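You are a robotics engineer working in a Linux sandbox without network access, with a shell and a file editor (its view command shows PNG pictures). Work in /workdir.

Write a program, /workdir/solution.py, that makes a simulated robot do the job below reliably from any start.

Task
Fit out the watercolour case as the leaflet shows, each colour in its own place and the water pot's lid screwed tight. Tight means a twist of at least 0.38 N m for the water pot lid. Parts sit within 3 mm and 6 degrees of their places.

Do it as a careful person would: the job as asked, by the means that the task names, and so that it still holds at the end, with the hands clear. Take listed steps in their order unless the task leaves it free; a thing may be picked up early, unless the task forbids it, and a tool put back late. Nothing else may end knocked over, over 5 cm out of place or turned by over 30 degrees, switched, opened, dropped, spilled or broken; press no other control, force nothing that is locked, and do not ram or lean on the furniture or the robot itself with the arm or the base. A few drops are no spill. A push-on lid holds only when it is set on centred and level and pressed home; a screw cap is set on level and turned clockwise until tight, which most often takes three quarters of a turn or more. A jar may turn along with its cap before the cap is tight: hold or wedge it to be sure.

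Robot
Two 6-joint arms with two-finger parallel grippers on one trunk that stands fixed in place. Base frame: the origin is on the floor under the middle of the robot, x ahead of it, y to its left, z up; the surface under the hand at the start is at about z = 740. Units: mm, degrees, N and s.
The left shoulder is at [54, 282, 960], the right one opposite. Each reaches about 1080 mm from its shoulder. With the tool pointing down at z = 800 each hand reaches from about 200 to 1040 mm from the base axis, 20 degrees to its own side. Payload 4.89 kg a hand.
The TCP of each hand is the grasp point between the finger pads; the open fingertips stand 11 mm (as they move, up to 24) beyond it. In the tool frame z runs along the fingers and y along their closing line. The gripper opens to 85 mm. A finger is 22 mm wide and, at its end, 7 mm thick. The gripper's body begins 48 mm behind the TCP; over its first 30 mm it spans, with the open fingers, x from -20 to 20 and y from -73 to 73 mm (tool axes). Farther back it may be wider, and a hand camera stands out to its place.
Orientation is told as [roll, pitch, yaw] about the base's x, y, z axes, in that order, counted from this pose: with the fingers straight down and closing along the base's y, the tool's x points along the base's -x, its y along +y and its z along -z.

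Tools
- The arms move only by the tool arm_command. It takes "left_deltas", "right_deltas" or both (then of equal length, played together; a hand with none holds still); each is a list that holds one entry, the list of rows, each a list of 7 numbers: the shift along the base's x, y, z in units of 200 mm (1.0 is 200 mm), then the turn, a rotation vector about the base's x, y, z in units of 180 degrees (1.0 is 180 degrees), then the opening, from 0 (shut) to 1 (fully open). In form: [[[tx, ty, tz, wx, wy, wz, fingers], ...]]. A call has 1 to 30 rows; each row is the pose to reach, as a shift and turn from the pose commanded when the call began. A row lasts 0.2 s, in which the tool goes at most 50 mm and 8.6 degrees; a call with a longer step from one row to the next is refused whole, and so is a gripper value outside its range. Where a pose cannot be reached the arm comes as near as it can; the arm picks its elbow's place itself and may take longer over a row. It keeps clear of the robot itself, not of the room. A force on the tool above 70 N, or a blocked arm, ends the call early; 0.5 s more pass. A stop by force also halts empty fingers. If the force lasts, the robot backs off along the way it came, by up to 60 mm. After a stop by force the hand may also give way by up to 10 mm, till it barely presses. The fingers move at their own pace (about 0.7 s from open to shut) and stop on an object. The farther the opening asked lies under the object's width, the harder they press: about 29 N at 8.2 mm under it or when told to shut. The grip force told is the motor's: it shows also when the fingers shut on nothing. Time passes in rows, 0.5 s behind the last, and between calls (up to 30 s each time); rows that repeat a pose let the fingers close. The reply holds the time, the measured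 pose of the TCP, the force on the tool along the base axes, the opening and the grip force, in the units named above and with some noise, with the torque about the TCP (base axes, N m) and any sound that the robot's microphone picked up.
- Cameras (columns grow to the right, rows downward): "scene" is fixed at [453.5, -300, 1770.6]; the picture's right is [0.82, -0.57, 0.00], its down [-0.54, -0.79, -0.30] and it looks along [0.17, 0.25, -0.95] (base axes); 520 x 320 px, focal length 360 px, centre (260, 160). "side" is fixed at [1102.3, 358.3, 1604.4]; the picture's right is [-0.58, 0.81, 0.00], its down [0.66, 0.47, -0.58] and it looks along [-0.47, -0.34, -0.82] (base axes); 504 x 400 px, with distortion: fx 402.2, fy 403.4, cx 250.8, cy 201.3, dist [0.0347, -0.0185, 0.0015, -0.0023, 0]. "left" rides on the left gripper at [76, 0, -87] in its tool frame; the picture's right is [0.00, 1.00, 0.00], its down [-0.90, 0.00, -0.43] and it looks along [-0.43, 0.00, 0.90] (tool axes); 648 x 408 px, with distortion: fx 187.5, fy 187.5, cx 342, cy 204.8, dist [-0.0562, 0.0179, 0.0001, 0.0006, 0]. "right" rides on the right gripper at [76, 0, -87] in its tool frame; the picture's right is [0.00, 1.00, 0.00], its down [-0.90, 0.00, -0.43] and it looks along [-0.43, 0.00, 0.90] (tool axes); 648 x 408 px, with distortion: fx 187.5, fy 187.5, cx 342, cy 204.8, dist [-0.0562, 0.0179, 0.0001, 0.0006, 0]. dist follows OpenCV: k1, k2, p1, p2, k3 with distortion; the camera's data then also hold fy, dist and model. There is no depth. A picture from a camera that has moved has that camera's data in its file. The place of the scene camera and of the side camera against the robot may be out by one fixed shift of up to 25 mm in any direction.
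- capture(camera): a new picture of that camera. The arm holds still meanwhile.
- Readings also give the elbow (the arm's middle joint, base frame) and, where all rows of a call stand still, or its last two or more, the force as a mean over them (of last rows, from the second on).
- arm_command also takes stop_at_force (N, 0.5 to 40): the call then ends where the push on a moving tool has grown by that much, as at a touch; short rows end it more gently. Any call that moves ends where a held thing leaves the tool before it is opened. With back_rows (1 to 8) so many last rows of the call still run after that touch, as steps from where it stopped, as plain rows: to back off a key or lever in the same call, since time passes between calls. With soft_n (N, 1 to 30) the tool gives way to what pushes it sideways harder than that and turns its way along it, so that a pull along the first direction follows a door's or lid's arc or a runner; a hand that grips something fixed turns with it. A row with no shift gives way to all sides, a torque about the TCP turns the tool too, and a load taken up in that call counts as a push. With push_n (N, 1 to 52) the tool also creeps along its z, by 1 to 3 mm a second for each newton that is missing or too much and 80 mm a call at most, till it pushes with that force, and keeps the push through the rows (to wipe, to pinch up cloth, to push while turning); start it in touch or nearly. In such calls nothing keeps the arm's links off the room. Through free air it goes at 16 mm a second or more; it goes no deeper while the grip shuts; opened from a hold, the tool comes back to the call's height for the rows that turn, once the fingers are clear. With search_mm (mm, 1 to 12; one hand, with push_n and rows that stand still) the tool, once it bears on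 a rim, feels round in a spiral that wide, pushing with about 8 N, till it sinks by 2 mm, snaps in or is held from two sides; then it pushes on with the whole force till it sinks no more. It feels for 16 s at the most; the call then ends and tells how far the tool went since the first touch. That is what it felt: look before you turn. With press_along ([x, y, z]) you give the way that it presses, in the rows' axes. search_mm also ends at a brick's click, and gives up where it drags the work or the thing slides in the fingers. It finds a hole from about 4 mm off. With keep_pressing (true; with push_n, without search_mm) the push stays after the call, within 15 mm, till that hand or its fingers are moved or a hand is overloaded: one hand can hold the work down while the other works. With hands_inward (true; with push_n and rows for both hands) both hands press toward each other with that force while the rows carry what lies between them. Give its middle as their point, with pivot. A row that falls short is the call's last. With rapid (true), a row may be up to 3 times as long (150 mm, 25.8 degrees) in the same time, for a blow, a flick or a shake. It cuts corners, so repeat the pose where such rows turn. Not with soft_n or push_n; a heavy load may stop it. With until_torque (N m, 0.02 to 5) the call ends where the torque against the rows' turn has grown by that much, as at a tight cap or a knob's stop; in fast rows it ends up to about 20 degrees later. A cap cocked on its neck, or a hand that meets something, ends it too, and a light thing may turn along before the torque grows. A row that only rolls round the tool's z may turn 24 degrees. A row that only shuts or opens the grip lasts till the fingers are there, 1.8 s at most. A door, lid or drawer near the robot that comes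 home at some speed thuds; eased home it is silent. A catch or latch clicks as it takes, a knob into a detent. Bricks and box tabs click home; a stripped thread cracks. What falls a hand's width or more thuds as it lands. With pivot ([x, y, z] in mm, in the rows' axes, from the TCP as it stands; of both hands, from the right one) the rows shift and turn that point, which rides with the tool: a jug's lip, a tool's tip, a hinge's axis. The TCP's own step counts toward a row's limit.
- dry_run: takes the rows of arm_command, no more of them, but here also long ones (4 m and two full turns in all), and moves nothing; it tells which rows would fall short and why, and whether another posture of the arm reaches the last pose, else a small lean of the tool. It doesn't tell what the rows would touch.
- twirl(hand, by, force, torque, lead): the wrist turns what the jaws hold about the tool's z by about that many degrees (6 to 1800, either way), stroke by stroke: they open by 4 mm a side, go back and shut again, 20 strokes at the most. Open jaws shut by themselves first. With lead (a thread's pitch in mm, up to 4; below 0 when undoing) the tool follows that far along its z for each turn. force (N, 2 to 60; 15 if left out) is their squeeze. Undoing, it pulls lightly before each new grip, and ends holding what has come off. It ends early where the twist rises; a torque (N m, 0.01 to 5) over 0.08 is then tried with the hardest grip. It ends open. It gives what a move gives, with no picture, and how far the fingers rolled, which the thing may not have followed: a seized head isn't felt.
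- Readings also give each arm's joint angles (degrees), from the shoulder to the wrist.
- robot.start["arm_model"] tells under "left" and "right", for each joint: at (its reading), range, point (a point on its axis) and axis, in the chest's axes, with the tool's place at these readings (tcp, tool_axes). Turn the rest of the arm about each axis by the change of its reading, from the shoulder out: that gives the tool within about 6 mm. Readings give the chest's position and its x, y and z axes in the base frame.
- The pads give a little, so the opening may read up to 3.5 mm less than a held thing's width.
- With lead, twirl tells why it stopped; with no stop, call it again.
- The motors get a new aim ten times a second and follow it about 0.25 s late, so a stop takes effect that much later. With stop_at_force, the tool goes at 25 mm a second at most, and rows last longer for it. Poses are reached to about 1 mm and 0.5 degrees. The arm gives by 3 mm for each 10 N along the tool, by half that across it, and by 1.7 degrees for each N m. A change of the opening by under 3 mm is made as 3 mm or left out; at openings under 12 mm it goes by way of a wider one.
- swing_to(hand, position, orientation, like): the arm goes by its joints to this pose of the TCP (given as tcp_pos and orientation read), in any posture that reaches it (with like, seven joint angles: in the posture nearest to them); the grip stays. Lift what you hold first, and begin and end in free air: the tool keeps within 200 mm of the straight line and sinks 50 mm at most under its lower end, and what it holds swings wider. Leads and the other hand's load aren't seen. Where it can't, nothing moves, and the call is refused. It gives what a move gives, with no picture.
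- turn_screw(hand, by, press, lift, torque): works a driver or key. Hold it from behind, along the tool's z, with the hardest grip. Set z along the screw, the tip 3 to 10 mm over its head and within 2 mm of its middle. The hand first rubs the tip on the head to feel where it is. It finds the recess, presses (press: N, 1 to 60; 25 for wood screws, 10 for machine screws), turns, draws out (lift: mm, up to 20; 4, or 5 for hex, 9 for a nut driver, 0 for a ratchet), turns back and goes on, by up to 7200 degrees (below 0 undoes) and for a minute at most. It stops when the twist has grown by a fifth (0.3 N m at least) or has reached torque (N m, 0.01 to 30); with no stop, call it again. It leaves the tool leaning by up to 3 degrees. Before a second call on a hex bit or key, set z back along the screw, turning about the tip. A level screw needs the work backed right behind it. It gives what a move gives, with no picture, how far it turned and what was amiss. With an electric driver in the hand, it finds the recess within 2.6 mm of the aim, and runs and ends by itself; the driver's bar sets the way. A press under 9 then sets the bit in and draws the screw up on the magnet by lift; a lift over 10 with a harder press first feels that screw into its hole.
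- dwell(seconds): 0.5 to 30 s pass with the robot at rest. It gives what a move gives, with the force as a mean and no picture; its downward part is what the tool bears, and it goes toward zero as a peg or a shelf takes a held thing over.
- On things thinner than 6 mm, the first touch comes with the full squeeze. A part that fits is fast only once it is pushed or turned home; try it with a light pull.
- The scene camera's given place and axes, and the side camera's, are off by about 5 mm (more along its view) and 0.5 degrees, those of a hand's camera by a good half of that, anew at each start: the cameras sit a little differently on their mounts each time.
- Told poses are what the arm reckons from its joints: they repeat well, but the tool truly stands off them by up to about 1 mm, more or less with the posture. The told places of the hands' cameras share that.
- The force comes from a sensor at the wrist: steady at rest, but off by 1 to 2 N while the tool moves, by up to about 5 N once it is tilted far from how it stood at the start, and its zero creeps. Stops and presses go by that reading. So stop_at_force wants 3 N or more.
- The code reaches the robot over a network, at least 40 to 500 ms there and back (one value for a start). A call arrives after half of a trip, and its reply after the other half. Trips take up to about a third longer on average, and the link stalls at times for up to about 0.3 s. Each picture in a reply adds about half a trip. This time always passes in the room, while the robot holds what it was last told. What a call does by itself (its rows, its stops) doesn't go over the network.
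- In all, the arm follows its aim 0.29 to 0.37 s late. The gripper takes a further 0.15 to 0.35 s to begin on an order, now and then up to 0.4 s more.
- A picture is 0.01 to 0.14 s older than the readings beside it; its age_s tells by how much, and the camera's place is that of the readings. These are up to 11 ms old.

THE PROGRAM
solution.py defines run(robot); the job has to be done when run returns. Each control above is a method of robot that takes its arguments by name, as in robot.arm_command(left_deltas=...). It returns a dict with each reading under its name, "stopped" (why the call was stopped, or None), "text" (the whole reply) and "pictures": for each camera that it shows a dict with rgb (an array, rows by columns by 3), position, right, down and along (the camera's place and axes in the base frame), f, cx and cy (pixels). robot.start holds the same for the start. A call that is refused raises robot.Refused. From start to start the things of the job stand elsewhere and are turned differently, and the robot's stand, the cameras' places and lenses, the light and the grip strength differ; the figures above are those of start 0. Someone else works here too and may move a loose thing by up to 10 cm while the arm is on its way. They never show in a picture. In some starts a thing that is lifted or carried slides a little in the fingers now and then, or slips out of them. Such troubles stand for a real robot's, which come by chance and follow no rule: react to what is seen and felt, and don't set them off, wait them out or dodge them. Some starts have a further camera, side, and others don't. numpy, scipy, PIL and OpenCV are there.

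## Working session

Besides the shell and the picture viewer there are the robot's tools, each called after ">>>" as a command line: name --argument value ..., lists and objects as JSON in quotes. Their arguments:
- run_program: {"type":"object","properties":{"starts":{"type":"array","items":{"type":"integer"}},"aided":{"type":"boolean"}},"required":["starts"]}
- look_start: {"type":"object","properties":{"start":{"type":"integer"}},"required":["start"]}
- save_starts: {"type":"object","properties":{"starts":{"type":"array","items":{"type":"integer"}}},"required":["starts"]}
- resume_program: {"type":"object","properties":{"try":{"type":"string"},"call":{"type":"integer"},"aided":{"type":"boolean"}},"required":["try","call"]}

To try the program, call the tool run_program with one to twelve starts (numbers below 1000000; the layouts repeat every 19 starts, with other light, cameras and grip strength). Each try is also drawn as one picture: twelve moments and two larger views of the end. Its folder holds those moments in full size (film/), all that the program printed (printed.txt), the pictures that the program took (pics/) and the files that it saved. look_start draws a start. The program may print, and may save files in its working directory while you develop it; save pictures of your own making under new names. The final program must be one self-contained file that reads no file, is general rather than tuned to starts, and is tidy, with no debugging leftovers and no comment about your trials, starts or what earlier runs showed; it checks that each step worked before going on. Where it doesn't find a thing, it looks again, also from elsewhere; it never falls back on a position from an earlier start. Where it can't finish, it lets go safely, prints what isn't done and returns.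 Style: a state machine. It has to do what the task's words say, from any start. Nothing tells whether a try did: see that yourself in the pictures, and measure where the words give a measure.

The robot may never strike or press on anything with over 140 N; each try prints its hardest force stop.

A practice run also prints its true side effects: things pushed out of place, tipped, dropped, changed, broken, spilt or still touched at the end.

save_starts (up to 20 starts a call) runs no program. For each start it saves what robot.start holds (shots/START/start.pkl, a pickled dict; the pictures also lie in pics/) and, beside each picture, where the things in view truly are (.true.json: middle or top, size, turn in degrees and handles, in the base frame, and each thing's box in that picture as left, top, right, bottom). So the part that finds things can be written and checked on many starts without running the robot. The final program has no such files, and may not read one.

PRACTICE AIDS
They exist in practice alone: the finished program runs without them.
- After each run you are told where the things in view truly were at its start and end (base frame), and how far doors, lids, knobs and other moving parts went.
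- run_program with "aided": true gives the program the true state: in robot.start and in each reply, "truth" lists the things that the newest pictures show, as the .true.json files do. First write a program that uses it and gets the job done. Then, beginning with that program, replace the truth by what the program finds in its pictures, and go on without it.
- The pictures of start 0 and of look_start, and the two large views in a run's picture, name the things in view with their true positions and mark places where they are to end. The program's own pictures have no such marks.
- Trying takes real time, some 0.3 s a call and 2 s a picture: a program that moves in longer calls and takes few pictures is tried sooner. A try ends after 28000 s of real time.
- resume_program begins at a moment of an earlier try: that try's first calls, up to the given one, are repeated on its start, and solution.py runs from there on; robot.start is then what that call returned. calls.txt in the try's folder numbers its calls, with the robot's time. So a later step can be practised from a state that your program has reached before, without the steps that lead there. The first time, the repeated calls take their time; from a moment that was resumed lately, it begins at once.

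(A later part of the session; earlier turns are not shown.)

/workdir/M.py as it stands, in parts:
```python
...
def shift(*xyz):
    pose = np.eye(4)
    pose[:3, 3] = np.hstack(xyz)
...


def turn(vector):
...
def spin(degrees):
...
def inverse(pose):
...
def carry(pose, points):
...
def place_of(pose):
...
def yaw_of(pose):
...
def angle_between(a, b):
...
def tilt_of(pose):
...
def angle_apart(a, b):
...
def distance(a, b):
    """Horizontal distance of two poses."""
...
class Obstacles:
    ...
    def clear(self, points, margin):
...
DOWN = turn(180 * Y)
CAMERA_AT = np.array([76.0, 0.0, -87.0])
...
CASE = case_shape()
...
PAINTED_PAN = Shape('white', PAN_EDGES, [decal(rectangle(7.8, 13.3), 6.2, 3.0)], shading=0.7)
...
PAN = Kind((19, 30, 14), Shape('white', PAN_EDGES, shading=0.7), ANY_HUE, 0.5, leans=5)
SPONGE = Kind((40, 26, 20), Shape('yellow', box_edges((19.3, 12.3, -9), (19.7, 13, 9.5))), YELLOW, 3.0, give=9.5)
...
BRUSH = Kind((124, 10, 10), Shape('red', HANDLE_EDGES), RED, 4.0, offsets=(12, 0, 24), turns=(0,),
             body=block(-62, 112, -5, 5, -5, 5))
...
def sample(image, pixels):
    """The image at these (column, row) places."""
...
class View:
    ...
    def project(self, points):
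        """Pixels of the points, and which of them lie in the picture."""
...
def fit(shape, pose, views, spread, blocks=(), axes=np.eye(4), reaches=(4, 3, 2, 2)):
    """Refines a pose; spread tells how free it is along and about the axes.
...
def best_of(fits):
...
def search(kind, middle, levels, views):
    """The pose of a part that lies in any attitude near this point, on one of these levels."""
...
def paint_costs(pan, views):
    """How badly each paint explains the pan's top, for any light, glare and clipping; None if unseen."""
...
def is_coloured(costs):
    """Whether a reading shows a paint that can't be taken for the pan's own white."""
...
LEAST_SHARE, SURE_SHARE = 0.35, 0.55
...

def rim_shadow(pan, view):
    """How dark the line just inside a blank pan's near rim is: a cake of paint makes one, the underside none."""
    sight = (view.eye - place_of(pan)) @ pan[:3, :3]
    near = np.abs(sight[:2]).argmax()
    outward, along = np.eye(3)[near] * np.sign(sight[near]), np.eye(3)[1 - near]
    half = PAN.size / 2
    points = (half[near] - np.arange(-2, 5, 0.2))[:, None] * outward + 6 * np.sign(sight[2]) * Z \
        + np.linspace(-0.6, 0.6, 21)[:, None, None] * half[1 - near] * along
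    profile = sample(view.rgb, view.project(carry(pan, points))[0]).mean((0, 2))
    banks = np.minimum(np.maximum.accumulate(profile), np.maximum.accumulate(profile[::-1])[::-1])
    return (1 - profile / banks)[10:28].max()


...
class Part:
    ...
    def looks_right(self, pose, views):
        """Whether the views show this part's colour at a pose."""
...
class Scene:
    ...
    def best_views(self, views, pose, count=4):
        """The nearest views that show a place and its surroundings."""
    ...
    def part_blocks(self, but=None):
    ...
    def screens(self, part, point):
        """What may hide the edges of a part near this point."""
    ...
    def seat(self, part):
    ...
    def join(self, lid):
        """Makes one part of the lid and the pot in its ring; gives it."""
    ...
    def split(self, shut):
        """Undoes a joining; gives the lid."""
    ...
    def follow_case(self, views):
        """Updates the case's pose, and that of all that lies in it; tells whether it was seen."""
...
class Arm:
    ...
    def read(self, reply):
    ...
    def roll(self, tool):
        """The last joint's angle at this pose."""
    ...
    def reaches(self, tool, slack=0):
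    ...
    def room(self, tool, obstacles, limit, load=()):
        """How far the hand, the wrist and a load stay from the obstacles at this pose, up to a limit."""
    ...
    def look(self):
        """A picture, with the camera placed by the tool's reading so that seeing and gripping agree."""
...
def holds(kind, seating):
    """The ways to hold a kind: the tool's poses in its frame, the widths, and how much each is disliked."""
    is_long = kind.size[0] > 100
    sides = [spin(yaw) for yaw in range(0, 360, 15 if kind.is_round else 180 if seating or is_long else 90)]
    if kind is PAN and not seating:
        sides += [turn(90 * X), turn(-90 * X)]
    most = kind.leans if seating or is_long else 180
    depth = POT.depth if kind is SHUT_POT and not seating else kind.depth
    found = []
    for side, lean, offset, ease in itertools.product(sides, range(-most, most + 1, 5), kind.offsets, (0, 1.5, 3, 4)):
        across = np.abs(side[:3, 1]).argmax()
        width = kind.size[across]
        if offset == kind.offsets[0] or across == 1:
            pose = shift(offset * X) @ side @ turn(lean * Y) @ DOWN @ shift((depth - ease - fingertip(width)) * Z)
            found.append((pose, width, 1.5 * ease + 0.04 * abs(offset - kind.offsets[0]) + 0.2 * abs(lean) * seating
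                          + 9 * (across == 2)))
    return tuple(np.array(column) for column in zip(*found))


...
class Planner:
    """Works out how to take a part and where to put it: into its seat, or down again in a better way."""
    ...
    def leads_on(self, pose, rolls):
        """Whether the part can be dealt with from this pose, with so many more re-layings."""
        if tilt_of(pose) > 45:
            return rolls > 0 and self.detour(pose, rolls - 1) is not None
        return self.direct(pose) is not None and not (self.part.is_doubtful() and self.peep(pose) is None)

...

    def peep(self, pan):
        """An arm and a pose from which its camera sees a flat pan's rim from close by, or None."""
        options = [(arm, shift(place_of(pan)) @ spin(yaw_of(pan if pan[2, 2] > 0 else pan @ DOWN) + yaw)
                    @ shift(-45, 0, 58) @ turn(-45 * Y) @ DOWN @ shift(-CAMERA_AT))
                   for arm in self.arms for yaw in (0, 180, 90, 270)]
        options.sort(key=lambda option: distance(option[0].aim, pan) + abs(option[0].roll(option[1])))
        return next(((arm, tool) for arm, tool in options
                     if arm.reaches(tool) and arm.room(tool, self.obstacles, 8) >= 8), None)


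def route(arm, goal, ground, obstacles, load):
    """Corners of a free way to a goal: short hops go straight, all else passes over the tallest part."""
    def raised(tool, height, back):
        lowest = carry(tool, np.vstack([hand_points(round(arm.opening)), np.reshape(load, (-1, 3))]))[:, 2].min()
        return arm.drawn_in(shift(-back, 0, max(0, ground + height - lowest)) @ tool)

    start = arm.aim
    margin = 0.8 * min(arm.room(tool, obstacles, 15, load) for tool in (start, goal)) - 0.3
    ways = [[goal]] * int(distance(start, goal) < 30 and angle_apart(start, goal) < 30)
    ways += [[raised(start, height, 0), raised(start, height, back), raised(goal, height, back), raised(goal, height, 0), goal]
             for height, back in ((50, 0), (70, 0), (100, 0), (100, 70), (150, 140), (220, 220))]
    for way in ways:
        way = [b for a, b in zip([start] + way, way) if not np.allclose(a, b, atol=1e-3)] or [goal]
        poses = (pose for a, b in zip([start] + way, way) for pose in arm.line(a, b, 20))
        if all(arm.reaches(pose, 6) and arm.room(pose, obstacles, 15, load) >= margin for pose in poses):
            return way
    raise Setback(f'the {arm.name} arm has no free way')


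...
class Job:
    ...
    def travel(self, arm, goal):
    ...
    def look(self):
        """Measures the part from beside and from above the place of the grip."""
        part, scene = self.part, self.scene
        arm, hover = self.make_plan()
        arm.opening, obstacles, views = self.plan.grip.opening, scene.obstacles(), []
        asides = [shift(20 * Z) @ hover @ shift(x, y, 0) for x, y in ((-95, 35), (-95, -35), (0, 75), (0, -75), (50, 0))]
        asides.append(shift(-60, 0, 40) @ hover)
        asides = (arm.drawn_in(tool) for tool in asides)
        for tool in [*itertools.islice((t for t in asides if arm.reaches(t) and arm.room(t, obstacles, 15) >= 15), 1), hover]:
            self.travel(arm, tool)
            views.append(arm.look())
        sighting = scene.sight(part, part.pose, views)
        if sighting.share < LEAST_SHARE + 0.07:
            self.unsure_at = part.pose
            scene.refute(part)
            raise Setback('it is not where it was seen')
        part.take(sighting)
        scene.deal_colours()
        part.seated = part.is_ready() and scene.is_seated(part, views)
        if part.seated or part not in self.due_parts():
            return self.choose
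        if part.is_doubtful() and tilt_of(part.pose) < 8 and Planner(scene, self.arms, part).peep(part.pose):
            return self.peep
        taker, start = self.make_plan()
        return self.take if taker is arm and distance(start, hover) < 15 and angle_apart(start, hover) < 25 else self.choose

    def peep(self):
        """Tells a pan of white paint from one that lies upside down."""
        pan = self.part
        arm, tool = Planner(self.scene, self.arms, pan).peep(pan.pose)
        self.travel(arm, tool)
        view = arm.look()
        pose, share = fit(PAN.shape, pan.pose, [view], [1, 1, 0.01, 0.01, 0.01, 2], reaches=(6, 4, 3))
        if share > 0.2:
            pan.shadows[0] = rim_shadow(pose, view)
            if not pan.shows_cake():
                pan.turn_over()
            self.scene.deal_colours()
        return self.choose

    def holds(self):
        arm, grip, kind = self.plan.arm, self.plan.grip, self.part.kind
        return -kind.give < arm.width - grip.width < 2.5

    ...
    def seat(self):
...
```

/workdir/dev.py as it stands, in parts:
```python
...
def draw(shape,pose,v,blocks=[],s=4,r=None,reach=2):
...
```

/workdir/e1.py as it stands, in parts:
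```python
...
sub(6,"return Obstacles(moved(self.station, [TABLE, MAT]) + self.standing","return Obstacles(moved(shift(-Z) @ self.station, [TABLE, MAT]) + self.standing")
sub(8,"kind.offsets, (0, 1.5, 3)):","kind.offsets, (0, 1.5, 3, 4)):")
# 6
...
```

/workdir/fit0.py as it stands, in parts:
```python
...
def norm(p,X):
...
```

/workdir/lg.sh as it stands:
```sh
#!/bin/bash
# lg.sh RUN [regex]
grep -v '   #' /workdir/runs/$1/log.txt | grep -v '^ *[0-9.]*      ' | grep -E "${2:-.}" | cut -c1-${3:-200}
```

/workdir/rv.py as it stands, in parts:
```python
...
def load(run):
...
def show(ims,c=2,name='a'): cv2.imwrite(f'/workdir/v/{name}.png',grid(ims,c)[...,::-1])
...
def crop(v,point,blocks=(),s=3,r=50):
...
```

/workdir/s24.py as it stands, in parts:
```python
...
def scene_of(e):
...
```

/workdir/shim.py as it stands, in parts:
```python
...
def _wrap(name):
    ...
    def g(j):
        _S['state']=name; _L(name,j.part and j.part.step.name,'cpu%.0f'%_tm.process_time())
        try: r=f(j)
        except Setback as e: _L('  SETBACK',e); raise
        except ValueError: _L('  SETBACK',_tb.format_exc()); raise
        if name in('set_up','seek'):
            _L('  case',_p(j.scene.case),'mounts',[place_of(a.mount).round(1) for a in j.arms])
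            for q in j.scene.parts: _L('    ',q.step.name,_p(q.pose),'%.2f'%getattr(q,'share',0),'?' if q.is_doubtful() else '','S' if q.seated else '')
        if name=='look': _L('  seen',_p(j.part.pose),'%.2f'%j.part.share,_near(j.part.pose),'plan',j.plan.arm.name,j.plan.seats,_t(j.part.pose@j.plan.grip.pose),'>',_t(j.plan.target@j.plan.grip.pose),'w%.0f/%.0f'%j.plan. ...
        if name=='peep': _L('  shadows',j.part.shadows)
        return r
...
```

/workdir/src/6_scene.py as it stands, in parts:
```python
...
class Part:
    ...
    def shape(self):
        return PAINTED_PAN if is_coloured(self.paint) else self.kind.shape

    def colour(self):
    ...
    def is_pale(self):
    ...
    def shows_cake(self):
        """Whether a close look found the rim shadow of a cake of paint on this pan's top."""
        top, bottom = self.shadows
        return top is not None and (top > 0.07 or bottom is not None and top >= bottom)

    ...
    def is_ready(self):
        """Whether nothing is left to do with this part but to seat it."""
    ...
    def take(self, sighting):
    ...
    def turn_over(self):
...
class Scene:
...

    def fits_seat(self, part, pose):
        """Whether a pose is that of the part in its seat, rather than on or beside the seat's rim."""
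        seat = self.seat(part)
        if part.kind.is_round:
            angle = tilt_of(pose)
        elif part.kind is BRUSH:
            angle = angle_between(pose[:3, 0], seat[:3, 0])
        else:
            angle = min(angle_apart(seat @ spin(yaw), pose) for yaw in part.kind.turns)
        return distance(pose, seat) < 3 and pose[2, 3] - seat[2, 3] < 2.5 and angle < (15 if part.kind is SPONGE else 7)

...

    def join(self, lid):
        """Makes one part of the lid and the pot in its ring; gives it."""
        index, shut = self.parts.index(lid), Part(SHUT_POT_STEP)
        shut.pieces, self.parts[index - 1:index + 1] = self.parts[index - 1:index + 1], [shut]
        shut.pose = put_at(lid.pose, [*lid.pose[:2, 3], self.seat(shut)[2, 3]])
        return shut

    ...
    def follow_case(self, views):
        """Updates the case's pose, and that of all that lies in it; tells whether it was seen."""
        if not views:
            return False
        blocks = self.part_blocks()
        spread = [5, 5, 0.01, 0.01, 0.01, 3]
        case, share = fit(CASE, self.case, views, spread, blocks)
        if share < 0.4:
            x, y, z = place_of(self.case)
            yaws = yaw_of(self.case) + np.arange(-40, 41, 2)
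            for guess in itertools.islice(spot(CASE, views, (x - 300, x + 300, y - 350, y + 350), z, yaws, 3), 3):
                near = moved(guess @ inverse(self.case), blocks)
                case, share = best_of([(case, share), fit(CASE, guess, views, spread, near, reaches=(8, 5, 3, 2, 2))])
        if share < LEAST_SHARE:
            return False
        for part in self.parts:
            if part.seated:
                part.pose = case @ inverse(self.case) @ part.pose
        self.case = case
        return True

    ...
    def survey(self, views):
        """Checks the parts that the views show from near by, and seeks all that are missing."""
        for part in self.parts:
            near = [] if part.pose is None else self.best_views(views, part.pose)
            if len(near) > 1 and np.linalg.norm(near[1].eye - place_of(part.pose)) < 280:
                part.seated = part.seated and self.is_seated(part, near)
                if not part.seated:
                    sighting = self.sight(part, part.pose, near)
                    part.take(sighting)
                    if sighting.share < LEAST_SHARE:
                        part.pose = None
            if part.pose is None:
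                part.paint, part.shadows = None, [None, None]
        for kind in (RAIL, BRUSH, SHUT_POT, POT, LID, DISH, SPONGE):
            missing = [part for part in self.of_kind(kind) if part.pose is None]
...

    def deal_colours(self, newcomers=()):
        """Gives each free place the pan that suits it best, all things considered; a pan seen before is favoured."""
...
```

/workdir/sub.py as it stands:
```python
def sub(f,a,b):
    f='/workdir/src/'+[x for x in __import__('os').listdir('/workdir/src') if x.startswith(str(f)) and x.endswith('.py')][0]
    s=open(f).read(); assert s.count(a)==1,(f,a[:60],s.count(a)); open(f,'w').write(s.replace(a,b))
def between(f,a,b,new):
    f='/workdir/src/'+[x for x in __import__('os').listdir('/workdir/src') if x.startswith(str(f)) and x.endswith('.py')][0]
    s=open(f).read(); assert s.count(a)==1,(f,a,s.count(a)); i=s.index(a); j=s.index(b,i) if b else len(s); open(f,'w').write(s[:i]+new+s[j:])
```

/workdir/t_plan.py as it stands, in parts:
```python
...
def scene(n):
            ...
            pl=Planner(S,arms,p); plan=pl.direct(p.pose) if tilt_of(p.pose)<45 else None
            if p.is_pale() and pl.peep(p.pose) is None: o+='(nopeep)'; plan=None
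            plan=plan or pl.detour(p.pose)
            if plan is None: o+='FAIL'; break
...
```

```bash
cd /workdir && cat > s41.py <<'EOF'
import re,glob
for f in sorted(glob.glob('runs/0[12]*/log.txt')):
    if f[5:8]<'018': continue
    L=[l for l in open(f) if '   #' not in l]; out=[]
    for i,l in enumerate(L):
        if ' peep ' in l and 'shadows' in L[i+1]:
            m=re.search(r'TRUE (\w+) .* t(\d+) ',L[i-1]); s=[None if 'None' in x else round(float(re.sub(r'np.float\d+','',x).strip(' ()[]\n')),3) for x in L[i+1].split('shadows')[1].split(',')]
            out.append('%s t%s %s'%(m[1],m[2],s) if m else '? %s'%s)
    print(f[5:16],'; '.join(out))
EOF
python s41.py; ./lg.sh 021_start18 'white|SETBACK|shadows|seek' 190 | sed -n 12,45p
```

```text
018_start13 white t0 [0.244, None]; beige t0 [0.155, None]
018_start6/ white t0 [0.41, None]
019_start10 white t0 [0.158, None]; beige t0 [0.195, None]
019_start11 white t0 [0.12, None]; beige t0 [0.241, None]
019_start12 white t0 [0.281, None]; beige t0 [0.087, None]
019_start14 white t0 [0.183, None]; red t180 [None, 0.001]; beige t0 [0.177, None]
019_start15 white t0 [0.245, None]; beige t0 [0.52, None]
019_start16 white t0 [0.231, None]; beige t0 [0.376, None]
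019_start17 white t0 [0.319, None]; beige t0 [0.075, None]
019_start18 white t0 [None, 0.057]; white t180 [0.057, 0.0]; beige t0 [None, 0.06]; beige t180 [0.06, 0.0]
019_start6/ white t0 [0.342, None]; beige t0 [0.636, None]; yellow t0 [0.095, None]
019_start7/ white t0 [0.242, None]; beige t0 [0.467, None]
019_start8/ white t0 [None, 0.003]; white t180 [0.003, 0.001]; yellow t0 [0.456, None]; beige t0 [0.492, None]
019_start9/ 
020_start14 white t0 [0.202, None]; red t180 [None, 0.002]; beige t0 [0.181, None]
020_start9/ black t180 [None, 0.0]; white t0 [0.207, None]; beige t0 [0.4, None]; beige t0 [0.384, None]
021_start1/ teal t180 [None, 0.001]; orange t180 [None, 0.002]; white t0 [0.214, None]; beige t0 [0.385, None]
021_start12 white t0 [0.243, None]; beige t0 [0.193, None]
021_start16 white t0 [0.191, None]; beige t0 [0.426, None]; orange t180 [None, 0.0]; beige t0 [0.376, None]
021_start18 white t0 [None, 0.035]; white t180 [0.035, 0.0]; white t0 [0.316, None]; beige t0 [0.084, None]
021_start2/ white t0 [0.148, None]; beige t0 [None, 0.027]; beige t180 [0.027, 0.001]; yellow t0 [0.133, None]
021_start3/ beige t180 [None, 0.006]; beige t0 [0.528, 0.006]; white t0 [0.312, None]
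 215.6 look white pan cpu23
 221.3   seen (705.7 293.6 758.2|t80.5 y61.0) 0.67 TRUE white paint pan e[0.7 0.6 0.2] t90 y49.0 plan left False (702.9 290.4 780.8|t10.7 h59.6) > (722.8 292.8 773.4|t50.0 h-0.1) w30/44
 221.3 take white pan cpu24
 229.9 bring white pan cpu24
 233.8 lay white pan cpu24
 239.6 look white pan cpu24
 243.7   seen (710.7 292.9 755.8|t0.0 y0.7) 0.72 TRUE white paint pan e[-0.3 -0.1 -0.2] t180 y0.0 plan left False (710.7 292.9 778.8|t0.0 h0.7) > (705.2 292.8 778.7|t0.0 h-0.1) w30/44
 243.7 peep white pan cpu24
 246.5   shadows [np.float32(0.035375416), np.float32(0.0)]
 246.5 look white pan cpu24
 251.0   seen (711.1 292.7 755.8|t180.0 y-16.6) 0.66 TRUE white paint pan e[ 0.1 -0.3 -0.2] t180 y0.0 plan left False (701.3 292.7 776.6|t25.0 h0.3) > (714.6 309.1 772.5|t55.0 h59.9) w30/44
 251.0 take white pan cpu24
 259.4 bring white pan cpu24
 264.1 lay white pan cpu24
 272.3 look white pan cpu24
 278.1   seen (706.4 294.7 758.3|t90.0 y62.0) 0.49 TRUE white paint pan e[ 0.4 -0.3  0.3] t90 y75.0 plan left False (702.7 287.8 779.9|t20.0 h62.0) > (722.8 292.8 773.4|t50.0 h-0.1) w30/44
 278.1 take white pan cpu25
 286.2 bring white pan cpu25
 290.4 lay white pan cpu25
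 296.2 look white pan cpu25
 300.3   SETBACK it is not where it was seen
 300.3 recover white pan cpu25
 300.3 seek white pan cpu25
 308.6 look white pan cpu29
 318.0   seen (726.0 294.9 758.3|t90.0 y0.9) 0.57 TRUE white paint pan e[ 0.  -0.1  0.3] t90 y8.0 plan left False (735.7 295.0 779.1|t25.0 h0.9) > (688.9 292.8 774.8|t45.0 h-0.1) w30/44
 318.0 take white pan cpu29
 326.0 bring white pan cpu29
 329.9 lay white pan cpu29
 337.9 look white pan cpu29
 342.4   seen (703.3 292.6 755.8|t0.0 y-0.8) 0.68 TRUE white paint pan e[ 0.3 -0.4 -0.2] t0 y180.0 plan left False (703.3 292.6 778.8|t0.0 h-0.8) > (705.2 292.8 778.7|t0.0 h-0.1) w30/44
 342.4 peep white pan cpu30
 345.2   shadows [np.float32(0.31583494), None]
 353.0   shadows [np.float32(0.08428103), None]
 353.0 look white pan cpu30
```

```bash
cd /workdir && export OMP_NUM_THREADS=1 && cat > s42.py <<'EOF'
from s24 import *
ims=[]
for run in ('019_start8','021_start18','021_start2','021_start3','019_start17'):
    V=load(run)
    for e in V.values():
        if e['state']=='peep':
            sc=scene_of(e); p=[p for p in sc.parts if p.step.name==e['part']][0]; v=e['view']
            P,sh=fit(PAN.shape,p.pose,[v],[1,1,.01,.01,.01,2],reaches=(6,4,3))
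            im=crop(v,place_of(P),(),2,55).copy(); cv2.putText(im,'%s %d %.3f s%.2f'%(run[4:],e['n'],rim_shadow(P,v),sh),(3,14),0,.42,(255,255,0),1); ims.append(im)
show(ims,6)
EOF
python s42.py
```

```text
(no output)
```

View /workdir/v/a.png

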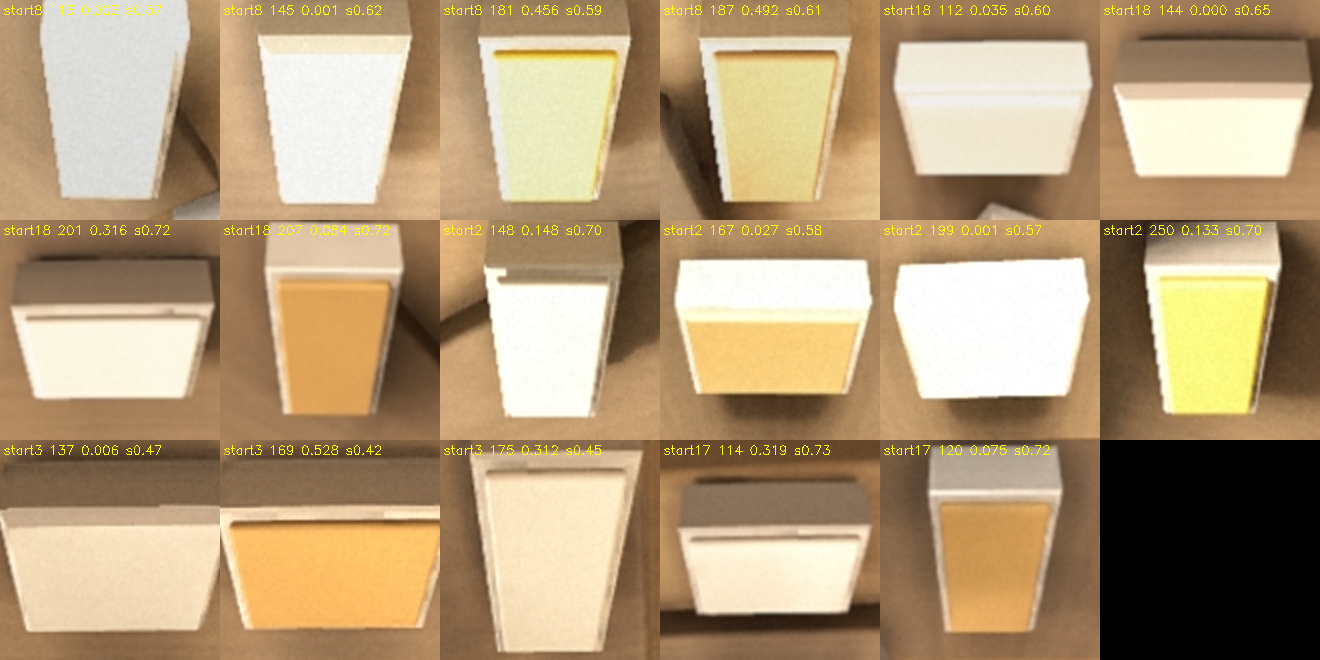

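```bash
cd /workdir && export OMP_NUM_THREADS=1 && cat > s43.py <<'EOF'
from s24 import *
V=load('021_start16'); ims=[]
e=V[393]; sc=scene_of(e); vs=[V[n]['view'] for n in (387,389,391,393)]
print(place_of(sc.case),yaw_of(sc.case)); sc.follow_case(sc.best_views(vs,sc.case)); print(place_of(sc.case),yaw_of(sc.case),len(sc.best_views(vs,sc.case)))
p=[p for p in sc.parts if p.step.name=='beige pan'][0]; near=sc.best_views(vs,p.pose); print([np.linalg.norm(v.eye-place_of(p.pose)).round() for v in near])
shape,blocks=p.shape(),sc.screens(p,place_of(p.pose))
P,sh=fit(shape,p.pose,near,[1,1,.1,.1,.1,2],blocks,reaches=(4,3,2)); print(place_of(P)-place_of(sc.seat(p)),sh,p.looks_right(P,near),paint_costs(P,near))
for way in 3.5*np.array([X,-X,Y,-Y,Z]):
    Q,s=fit(shape,shift(way)@p.pose,near,[3,3,3,6,6,5],blocks); print(place_of(Q)-place_of(sc.seat(p)),tilt_of(Q),s)
ims+=[draw(shape,P,v,blocks,s=6,r=27) for v in near]+[draw(shape,Q,v,blocks,s=6,r=27) for v in near]
show(ims,3)
e=V[325]; sc=scene_of(e); v=e['view']; p=[p for p in sc.parts if p.step.name==e['part']][0]; p.pose=e['tool']@inverse(e['plan'][0])
for c in (sc.case,shift(.5,.5,0)@sc.case,shift(-.5,.5,0)@sc.case):
  for sp,re in (([5,5,.01,.01,.01,3],(4,3,2,2)),([1,1,.01,.01,.01,.4],(4,3,2,2)),([1,1,.01,.01,.01,.4],(2,2,2))):
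    C,s=fit(CASE,c,[v],sp,sc.part_blocks(),reaches=re); print(place_of(c),place_of(C),yaw_of(C).round(2),round(s,2))
C,s=fit(CASE,sc.case,[v],[5,5,.01,.01,.01,3],sc.part_blocks())
show([draw(CASE,C,v,sc.part_blocks(),s=2)],1,'b')
EOF
python s43.py
```

```text
[ 814.42 -108.95  748.77] -0.02154761106889104
[ 814.49 -109.6   748.77] -0.2632816472293623 3
[np.float64(194.0), np.float64(205.0), np.float64(285.0)]
[ 0.2   0.85 -0.02] 0.3598150016688893 True [2.03 0.98 0.97 2.27 2.68 3.4  3.71 3.63 3.22 0.43 1.82 3.2 ]
[ 1.16 -0.84 -2.01] 8.606385204019778 0.394042180004795
[-3.34  2.55  4.53] 2.809272949681061 0.4102084703449004
[ 1.3  0.4 -2.8] 7.0821527654365735 0.47099801552748144
[ 0.53 -3.62 -0.26] 3.1163574563468424 0.4084746956829258
[ 0.16 -0.2   5.15] 17.338065389661143 0.41514598617241066
[ 814.39 -109.14  748.77] [ 812.12 -109.56  748.77] -0.9 0.57
[ 814.39 -109.14  748.77] [ 813.85 -110.02  748.77] -0.19 0.53
[ 814.39 -109.14  748.77] [ 813.68 -109.79  748.77] -0.27 0.49
[ 814.89 -108.64  748.77] [ 812.13 -109.56  748.77] -0.9 0.57
[ 814.89 -108.64  748.77] [ 813.91 -109.2   748.77] -0.17 0.45
[ 814.89 -108.64  748.77] [ 814.11 -108.63  748.77] -0.08 0.5
[ 813.89 -108.64  748.77] [ 812.12 -109.56  748.77] -0.91 0.57
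[ 813.89 -108.64  748.77] [ 813.39 -109.73  748.77] -0.37 0.51
[ 813.89 -108.64  748.77] [ 813.84 -108.7   748.77] -0.16 0.5
```

View /workdir/v/a.png

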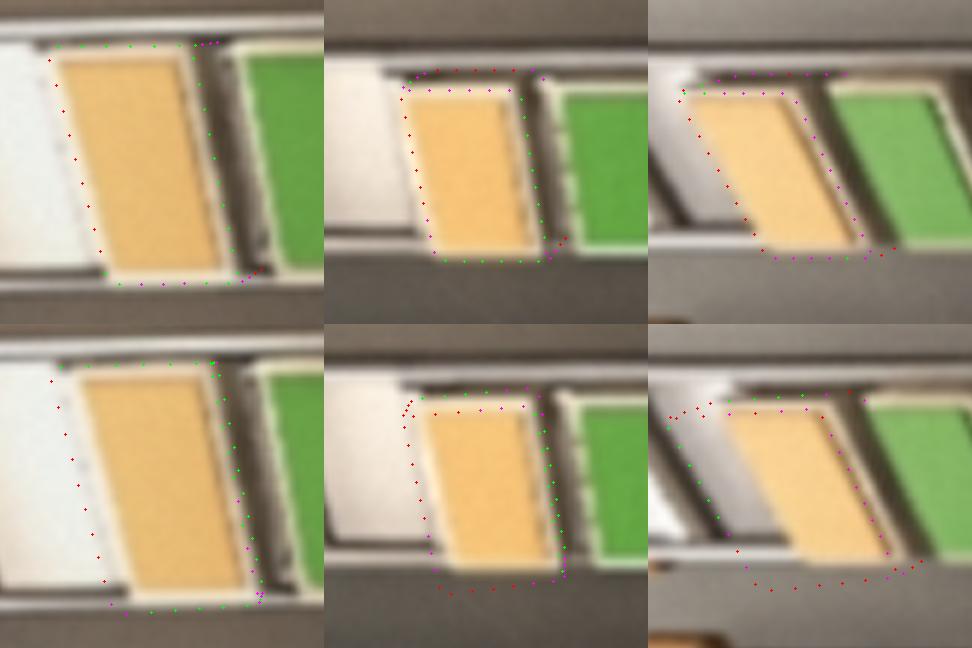

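View /workdir/v/b.png

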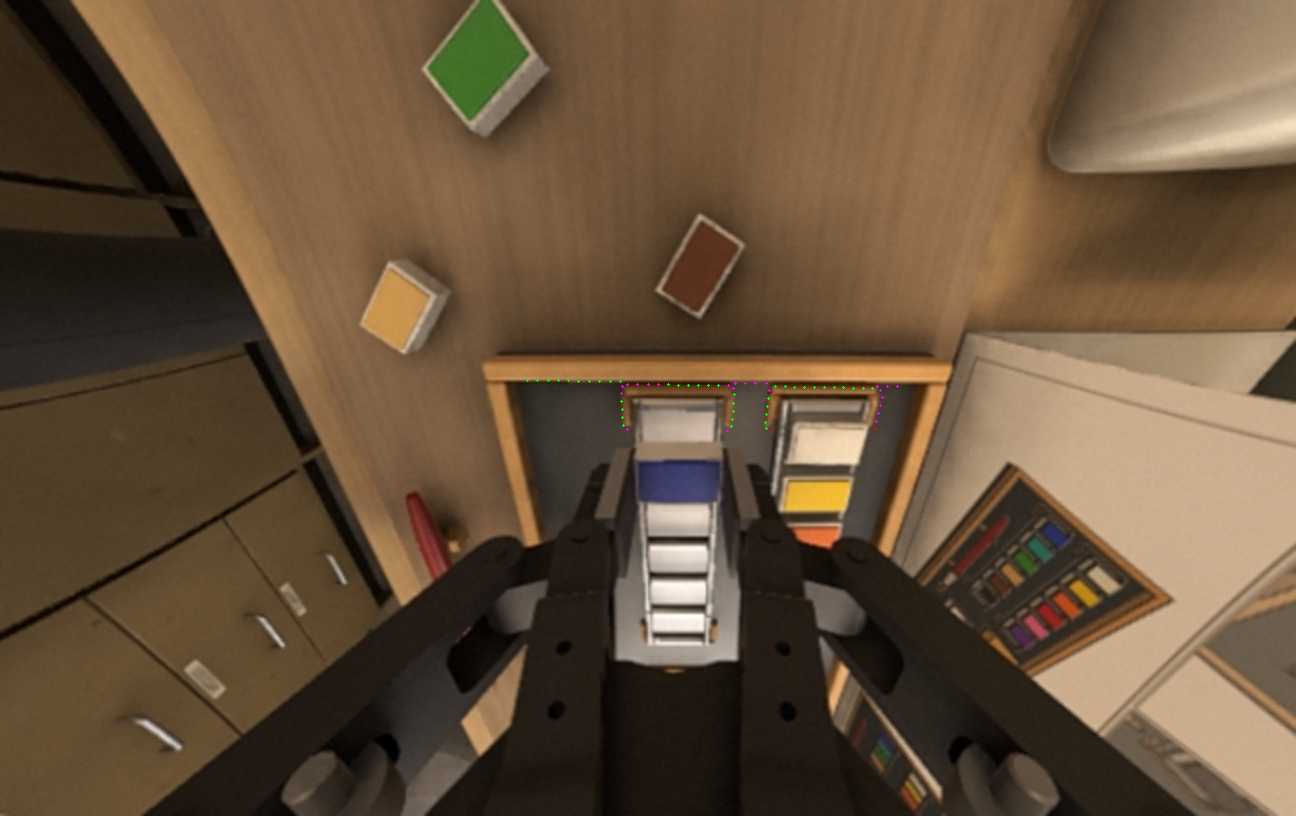

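```bash
cd /workdir && export OMP_NUM_THREADS=1 && cat > e2.py <<'EOF'
from sub import *
sub(8,"(0, 1.5, 3, 4)):","(0, 1.5, 3)):")
between(5,"def rim_shadow(pan, view):",None,'''def cake_sign(pan, view):
    """How clearly a pale pan shows a cake inside its near rim, by a dark line or a tinge; over 1 is clear."""
    sight = (view.eye - place_of(pan)) @ pan[:3, :3]
    near = np.abs(sight[:2]).argmax()
    outward, along = np.eye(3)[near] * np.sign(sight[near]), np.eye(3)[1 - near]
    half = PAN.size / 2
    points = (half[near] - np.arange(-2, 5, 0.2))[:, None] * outward + 6 * np.sign(sight[2]) * Z \\
        + np.linspace(-0.6, 0.6, 21)[:, None, None] * half[1 - near] * along
    colours = sample(view.rgb, view.project(carry(pan, points))[0]).mean(0) + 1
    profile, coolness = colours.mean(1), np.log(colours[:, 2] / colours[:, 0])
    banks = np.minimum(np.maximum.accumulate(profile), np.maximum.accumulate(profile[::-1])[::-1])
    return max((1 - profile / banks)[10:28].max() / 0.04, (coolness[10:28].max() - coolness[-4:].mean()) / 0.4)
''')
s=open('src/6_scene.py').read().replace('shadows','cake_signs'); open('src/6_scene.py','w').write(s)
sub(6,'''found the rim shadow of a cake of paint on this pan's top."""''','''found a cake of paint on this pan's top."""''')
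sub(6,"(top > 0.07 or","(top > 1 or")
sub(6,"        return PAINTED_PAN if is_coloured(self.paint) else self.kind.shape","        return PAINTED_PAN if self.kind is PAN and self.colour() > 0 else self.kind.shape")
between(6,"    def fits_seat(self, part, pose):","    def join(self, lid):",'''    def nearest_seat(self, part):
        seats = (self.seat(part) @ spin(yaw) for yaw in part.kind.turns)
        return min(seats, key=lambda seat: angle_apart(seat, part.pose))

    def misfit(self, part, pose):
        """How far a pose is from the part's seat; from 1 on, the part would lie on or beside the seat's rim."""
        seat = self.nearest_seat(part)
        if part.kind.is_round:
            angle = tilt_of(pose)
        elif part.kind is BRUSH:
            angle = angle_between(pose[:3, 0], seat[:3, 0])
        else:
            angle = angle_apart(seat, pose)
        return max(distance(pose, seat) / 3, (pose[2, 3] - seat[2, 3]) / 2.5, angle / (15 if part.kind is SPONGE else 7))

    def is_seated(self, part, views):
        """Whether the views show the part in its seat, and no pose out of it explains them clearly better."""
        if not part.is_ready() or self.misfit(part, part.pose) > 2.5:
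            return False
        seat = self.nearest_seat(part)
        shape, blocks = part.shape(), self.screens(part, place_of(seat))
        pose, share = fit(shape, seat, views, [1, 1, 0.1, 0.1, 0.1, 2], blocks, reaches=(4, 3, 2))
        if share < LEAST_SHARE or not part.looks_right(pose, views):
            return False
        starts = [part.pose] + [shift(3.5 * way) @ seat for way in (X, -X, Y, -Y, Z)] if len(views) > 1 else []
        rivals = (fit(shape, start, views, [3, 3, 3, 6, 6, 5], blocks) for start in starts)
        possible = [rival for rival in rivals if rival[0][2, 3] > seat[2, 3] - 1]
        return self.misfit(part, best_of(possible + [(pose, 1.25 * share)])[0]) < 1

    def judge(self, part, views):
        """Notes whether a part is seated, and tells it."""
        part.seated = self.is_seated(part, views)
        if part.seated:
            part.pose = self.nearest_seat(part)
        return part.seated

''')
between(6,"                part.seated = part.seated and self.is_seated(part, near)","            if part.pose is None:\n                part.paint","""                if not self.judge(part, near):
                    part.take(self.sight(part, part.pose, near))
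                    if part.share < LEAST_SHARE:
                        part.pose = None
""")
sub(6,'''        spread = [5, 5, 0.01, 0.01, 0.01, 3]
        case, share = fit(CASE, self.case, views, spread, blocks)
''','''        case, share = fit(CASE, self.case, views, [3, 3, 0.01, 0.01, 0.01, 0.3 * len(views)], blocks)
''')
sub(6,"                case, share = best_of([(case, share), fit(CASE, guess, views, spread, near, reaches=(8, 5, 3, 2, 2))])",
"""                other = fit(CASE, guess, views, [5, 5, 0.01, 0.01, 0.01, 3], near, reaches=(8, 5, 3, 2, 2))
                case, share = best_of([(case, share), other])""")
sub(9,'''        part.seated = part.is_ready() and scene.is_seated(part, views)
        if part.seated or part''','''        if scene.judge(part, views) or part''')
sub(9,".peep(part.pose):",".peeps(part.pose):")
between(9,'''        pan = self.part
        arm, tool = Planner''',"    def holds(self)",'''        pan, signs = self.part, []
        for arm, tool in Planner(self.scene, self.arms, pan).peeps(pan.pose):
            self.travel(arm, tool)
            view = arm.look()
            pose, share = fit(PAN.shape, pan.pose, [view], [1, 1, 0.01, 0.01, 0.01, 2], reaches=(6, 4, 3))
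            if share > 0.2:
                signs.append(cake_sign(pose, view))
                if len(signs) > 1 or signs[0] > 1:
                    pan.cake_signs[0] = max(signs)
                if max(signs) > 1:
                    break
        if signs and not pan.shows_cake():
            pan.turn_over()
        self.scene.deal_colours()
        return self.choose

''')
sub(9,'"""Tells a pan of white paint from one that lies upside down."""','"""Tells a pan of pale paint from one that lies upside down; the light may hide the cake from one side."""')
sub(8,"self.peep(pose) is None)","not self.peeps(pose))")
between(8,"    def peep(self, pan):","def route(",'''    def peeps(self, pan):
        """For each free side of a flat pan, an arm and a pose from which its camera sees the rim from close by."""
        options = []
        for yaw in yaw_of(pan if pan[2, 2] > 0 else pan @ DOWN) + np.arange(0, 360, 90):
            tool = shift(place_of(pan)) @ spin(yaw) @ shift(-45, 0, 58) @ turn(-45 * Y) @ DOWN @ shift(-CAMERA_AT)
            arms = [arm for arm in self.arms if arm.reaches(tool) and arm.room(tool, self.obstacles, 8) >= 8]
            if arms:
                options.append((min(arms, key=lambda arm: distance(arm.aim, pan)), tool))
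        return sorted(options, key=lambda option: distance(option[0].aim, pan) + abs(option[0].roll(option[1])))


''')
s=open('shim.py').read().replace('j.part.shadows','j.part.cake_signs'); open('shim.py','w').write(s)
s=open('t_plan.py').read().replace('pl.peep(p.pose) is None','not pl.peeps(p.pose)').replace("            plan=plan or pl.detour","            if p.is_pale(): o+='(%d)'%len(pl.peeps(p.pose))\n            plan=plan or pl.detour"); open('t_plan.py','w').write(s)
EOF
python e2.py && cat > s42.py <<'EOF'
from s24 import *
for run in sorted(glob.glob('runs/0[12]*')):
    if run[5:8]<'019': continue
    V=load(run[5:]); out=[]
    for e in V.values():
        if e['state']=='peep':
            sc=scene_of(e); p=[p for p in sc.parts if p.step.name==e['part']][0]; v=e['view']
            P,sh=fit(PAN.shape,p.pose,[v],[1,1,.01,.01,.01,2],reaches=(6,4,3))
            t=min(e['truth'],key=lambda t:np.linalg.norm(t['centre']-place_of(P)))
            out.append('%s t%d %.2f'%(t['name'].split()[0],t['tilt'],cake_sign(P,v)))
    print(run[5:],'; '.join(out))
EOF
python s42.py; python t_plan.py 'NS[:8]'
```

```text
019_start10 white t0 3.93; beige t0 4.85
019_start11 white t0 2.98; beige t0 6.00
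019_start12 white t0 7.00; beige t0 2.16
019_start14 white t0 4.55; red t180 0.02; beige t0 4.40
019_start15 white t0 6.09; beige t0 12.91
019_start16 white t0 5.72; beige t0 9.35
019_start17 white t0 7.93; beige t0 1.86
019_start18 white t0 1.43; white t180 0.01; beige t0 1.95; beige t180 0.01
019_start6 white t0 8.51; beige t0 15.83; yellow t0 2.35
019_start7 white t0 6.02; beige t0 11.62
019_start8 white t0 0.07; white t180 0.03; yellow t0 11.34; beige t0 12.23
019_start9 
020_start14 white t0 5.03; red t180 0.05; beige t0 4.51
020_start9 black t180 0.00; white t0 5.15; beige t0 9.95; beige t0 9.54
021_start1 teal t180 0.03; orange t180 0.04; white t0 5.32; beige t0 9.57
021_start12 white t0 6.06; beige t0 4.81
021_start16 white t0 4.74; beige t0 10.58; orange t180 0.00; beige t0 9.33
021_start18 white t0 0.88; white t180 0.00; white t0 7.86; beige t0 2.10
021_start2 white t0 3.67; beige t0 1.71; beige t180 0.03; yellow t0 3.30
021_start3 beige t180 0.16; beige t0 13.14; white t0 7.77
1 [ 714. -160.]: r r white :(1)l l orange:(3)l r pink p:l[0>0 o14 t0>0]l r l teal p:(4)l[19>49 o14 t89>20](4)l l beige :(4)l l l r r r r l 1s
14 [815. -10.]: back r:r[4>4 o14] r white :(4)l l l red pa:(3)l l l l l l beige :(4)l l r r r r r l 0s
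17 [716. -10.]: r r white :(3)l l orange:l[0>0 o14 t0>0]r l l purple:l[0>0 o14 t0>0]r l l l beige :(2)l l l r r r r l 0s
3 [716.  41.]: r r white :(4)l l orange:l[0>0 o14 t0>0]l r l purple:l[20>19 o14 t0>0]l blue p:l[0>0 o14 t0>0]l l l beige :(4)l[1>39 o14 t51>10](3)l l l r r r r l 1s
19 [764. -61.]: r r white :(nopeep)(0)l[4>5 o14 t0>0](1)l l orange:l[0>0 o14 t0>0]l l r l l teal p:(4)l[24>45 o14 t89>19](4)l l beige :(4)l l l r r r r l 1s
21 [716. -11.]: r r white :(4)l l l red pa:r[1>39 o14 t51>10]r l l r r l beige :(nopeep)(0)l[0>0 o14 t0>0](1)l l l r r r r l 0s
23 [816. -12.]: back r:r[4>5 o14] r white :(3)l l l red pa:(4)r[25>45 o14 t90>19](3)l l purple:r[5>5 o14] l l l beige :(4)l l l r r r r l 0s
24 [716. -10.]: r r white :(3)l[24>45 o14 t89>19](3)l yellow:l[0>0 o14 t0>0]r l l l l l l l beige :(3)l l black :(4)l[14>54 o14 t89>20](3)l r r r r l 1s
```

```bash
cd /workdir && export OMP_NUM_THREADS=1 && cat > s44.py <<'EOF'
# false "not seated" rate over all seek/check views of finished runs
from s24 import *
import collections,itertools
C=collections.Counter()
for run in sys.argv[1:]:
    V=load(run); bad=[]
    for st,g in itertools.groupby(V.values(),key=lambda e:(e['state'],e['part'])):
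        g=list(g); e=g[-1]
        if st[0] not in('seek','check'): continue
        sc=scene_of(e); vs=[x['view'] for x in g]
        for p in sc.parts: p.cake_signs=[2,None]; p.is_tight=True
        if st[0]=='seek': sc.follow_case(sc.best_views(vs,sc.case))
        for p in sc.parts:
            if not p.seated or st[0]=='check' and p.step.name!=e['part']: continue
            near=vs if st[0]=='check' else sc.best_views(vs,p.pose)
            if st[0]=='check' or len(near)>1 and np.linalg.norm(near[1].eye-place_of(p.pose))<280:
                r=sc.is_seated(p,near); C[st[0],bool(r)]+=1
                if not r: bad.append('%s#%d %s/%d'%(st[0],e['n'],p.step.name,len(near)))
    print(run,bad,flush=True)
print(C)
EOF
(python s44.py 021_start{1,2,3,12,16,18} 020_start{9,14} > o1.txt 2>&1 &); python s44.py 019_start{6,7,8,10,11,15,17,18}; sleep 15; cat o1.txt
```

```text
019_start6 []
019_start7 ['check#178 white pan/1']
019_start8 []
019_start10 ['check#135 white pan/1']
019_start11 ['seek#497 yellow pan/4']
019_start15 []
019_start17 []
019_start18 []
Counter({('seek', True): 293, ('check', True): 135, ('check', False): 2, ('seek', False): 1})
021_start1 []
021_start2 ['seek#602 back rail/4']
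021_start3 []
021_start12 []
021_start16 []
021_start18 []
020_start9 []
020_start14 []
Counter({('seek', True): 312, ('check', True): 136, ('seek', False): 1})
```

```bash
cd /workdir && export OMP_NUM_THREADS=1 && cat > s45.py <<'EOF'
from s24 import *
ims=[]
for run,n,name,k in (('019_start11',497,'yellow pan',4),('021_start2',602,'back rail',4),('019_start7',178,'white pan',1),('019_start10',135,'white pan',1)):
    V=load(run); e=V[n]; sc=scene_of(e); vs=[x['view'] for x in V.values() if x['n']<=n][-k:]
    for p in sc.parts: p.cake_signs=[2,None]; p.is_tight=True
    if k>1: sc.follow_case(sc.best_views(vs,sc.case))
    p=[p for p in sc.parts if p.step.name==name][0]; near=sc.best_views(vs,p.pose) if k>1 else vs
    seat=sc.nearest_seat(p); shape,blocks=p.shape(),sc.screens(p,place_of(seat))
    P,sh=fit(shape,seat,near,[1,1,.1,.1,.1,2],blocks,reaches=(4,3,2)); print(run,name,place_of(P)-place_of(seat),sh,p.looks_right(P,near),paint_costs(P,near) if p.kind is PAN else '')
    for s0 in [p.pose]+[shift(way)@seat for way in 3.5*np.array([X,-X,Y,-Y,Z])] if k>1 else []:
        Q,s=fit(shape,s0,near,[3,3,3,6,6,5],blocks); print('  ',place_of(Q)-place_of(seat),tilt_of(Q).round(1),s.round(2))
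    ims+=[draw(shape,P,v,blocks,s=3 if p.kind is PAN else 1,r=50 if p.kind is PAN else 150) for v in near]
show(ims,4)
EOF
python s45.py
```

```text
019_start11 yellow pan [-1.18 -0.91 -0.1 ] 0.4497194844119916 True [3.92 0.19 1.99 3.89 4.21 4.6  4.78 4.68 4.22 2.74 3.5  4.46]
   [-0.79 -0.27 -2.05] 1.5 0.61
   [-0.16  0.59  0.27] 13.6 0.54
   [-2.72  0.42  0.26] 12.4 0.57
   [-0.41 -0.49  5.74] 9.9 0.37
   [-0.57 -0.22 -2.1 ] 1.9 0.64
   [-0.74 -1.16  6.5 ] 4.6 0.44
021_start2 back rail [0.32 0.2  0.02] 0.5030563949728267 True 
   [-0.02  0.31 -0.89] 8.6 0.63
   [ 2.92  0.22 -1.07] 2.6 0.51
   [-0.03  0.27 -1.  ] 8.8 0.65
   [0.22 0.51 1.44] 2.0 0.57
   [-0.02 -0.24 -1.37] 9.6 0.65
   [0.25 0.45 1.48] 1.7 0.57
019_start7 white pan [ 1.15 -1.22  0.  ] 0.34123587740049266 True [0.17 1.18 1.18 1.18 1.08 1.33 1.35 1.35 1.18 1.09 1.18 1.18]
019_start10 white pan [-1.18  0.93 -0.  ] 0.3344063587964133 True [0.47 1.26 1.26 1.29 1.32 1.49 1.5  1.54 1.2  1.16 1.18 1.3 ]
```

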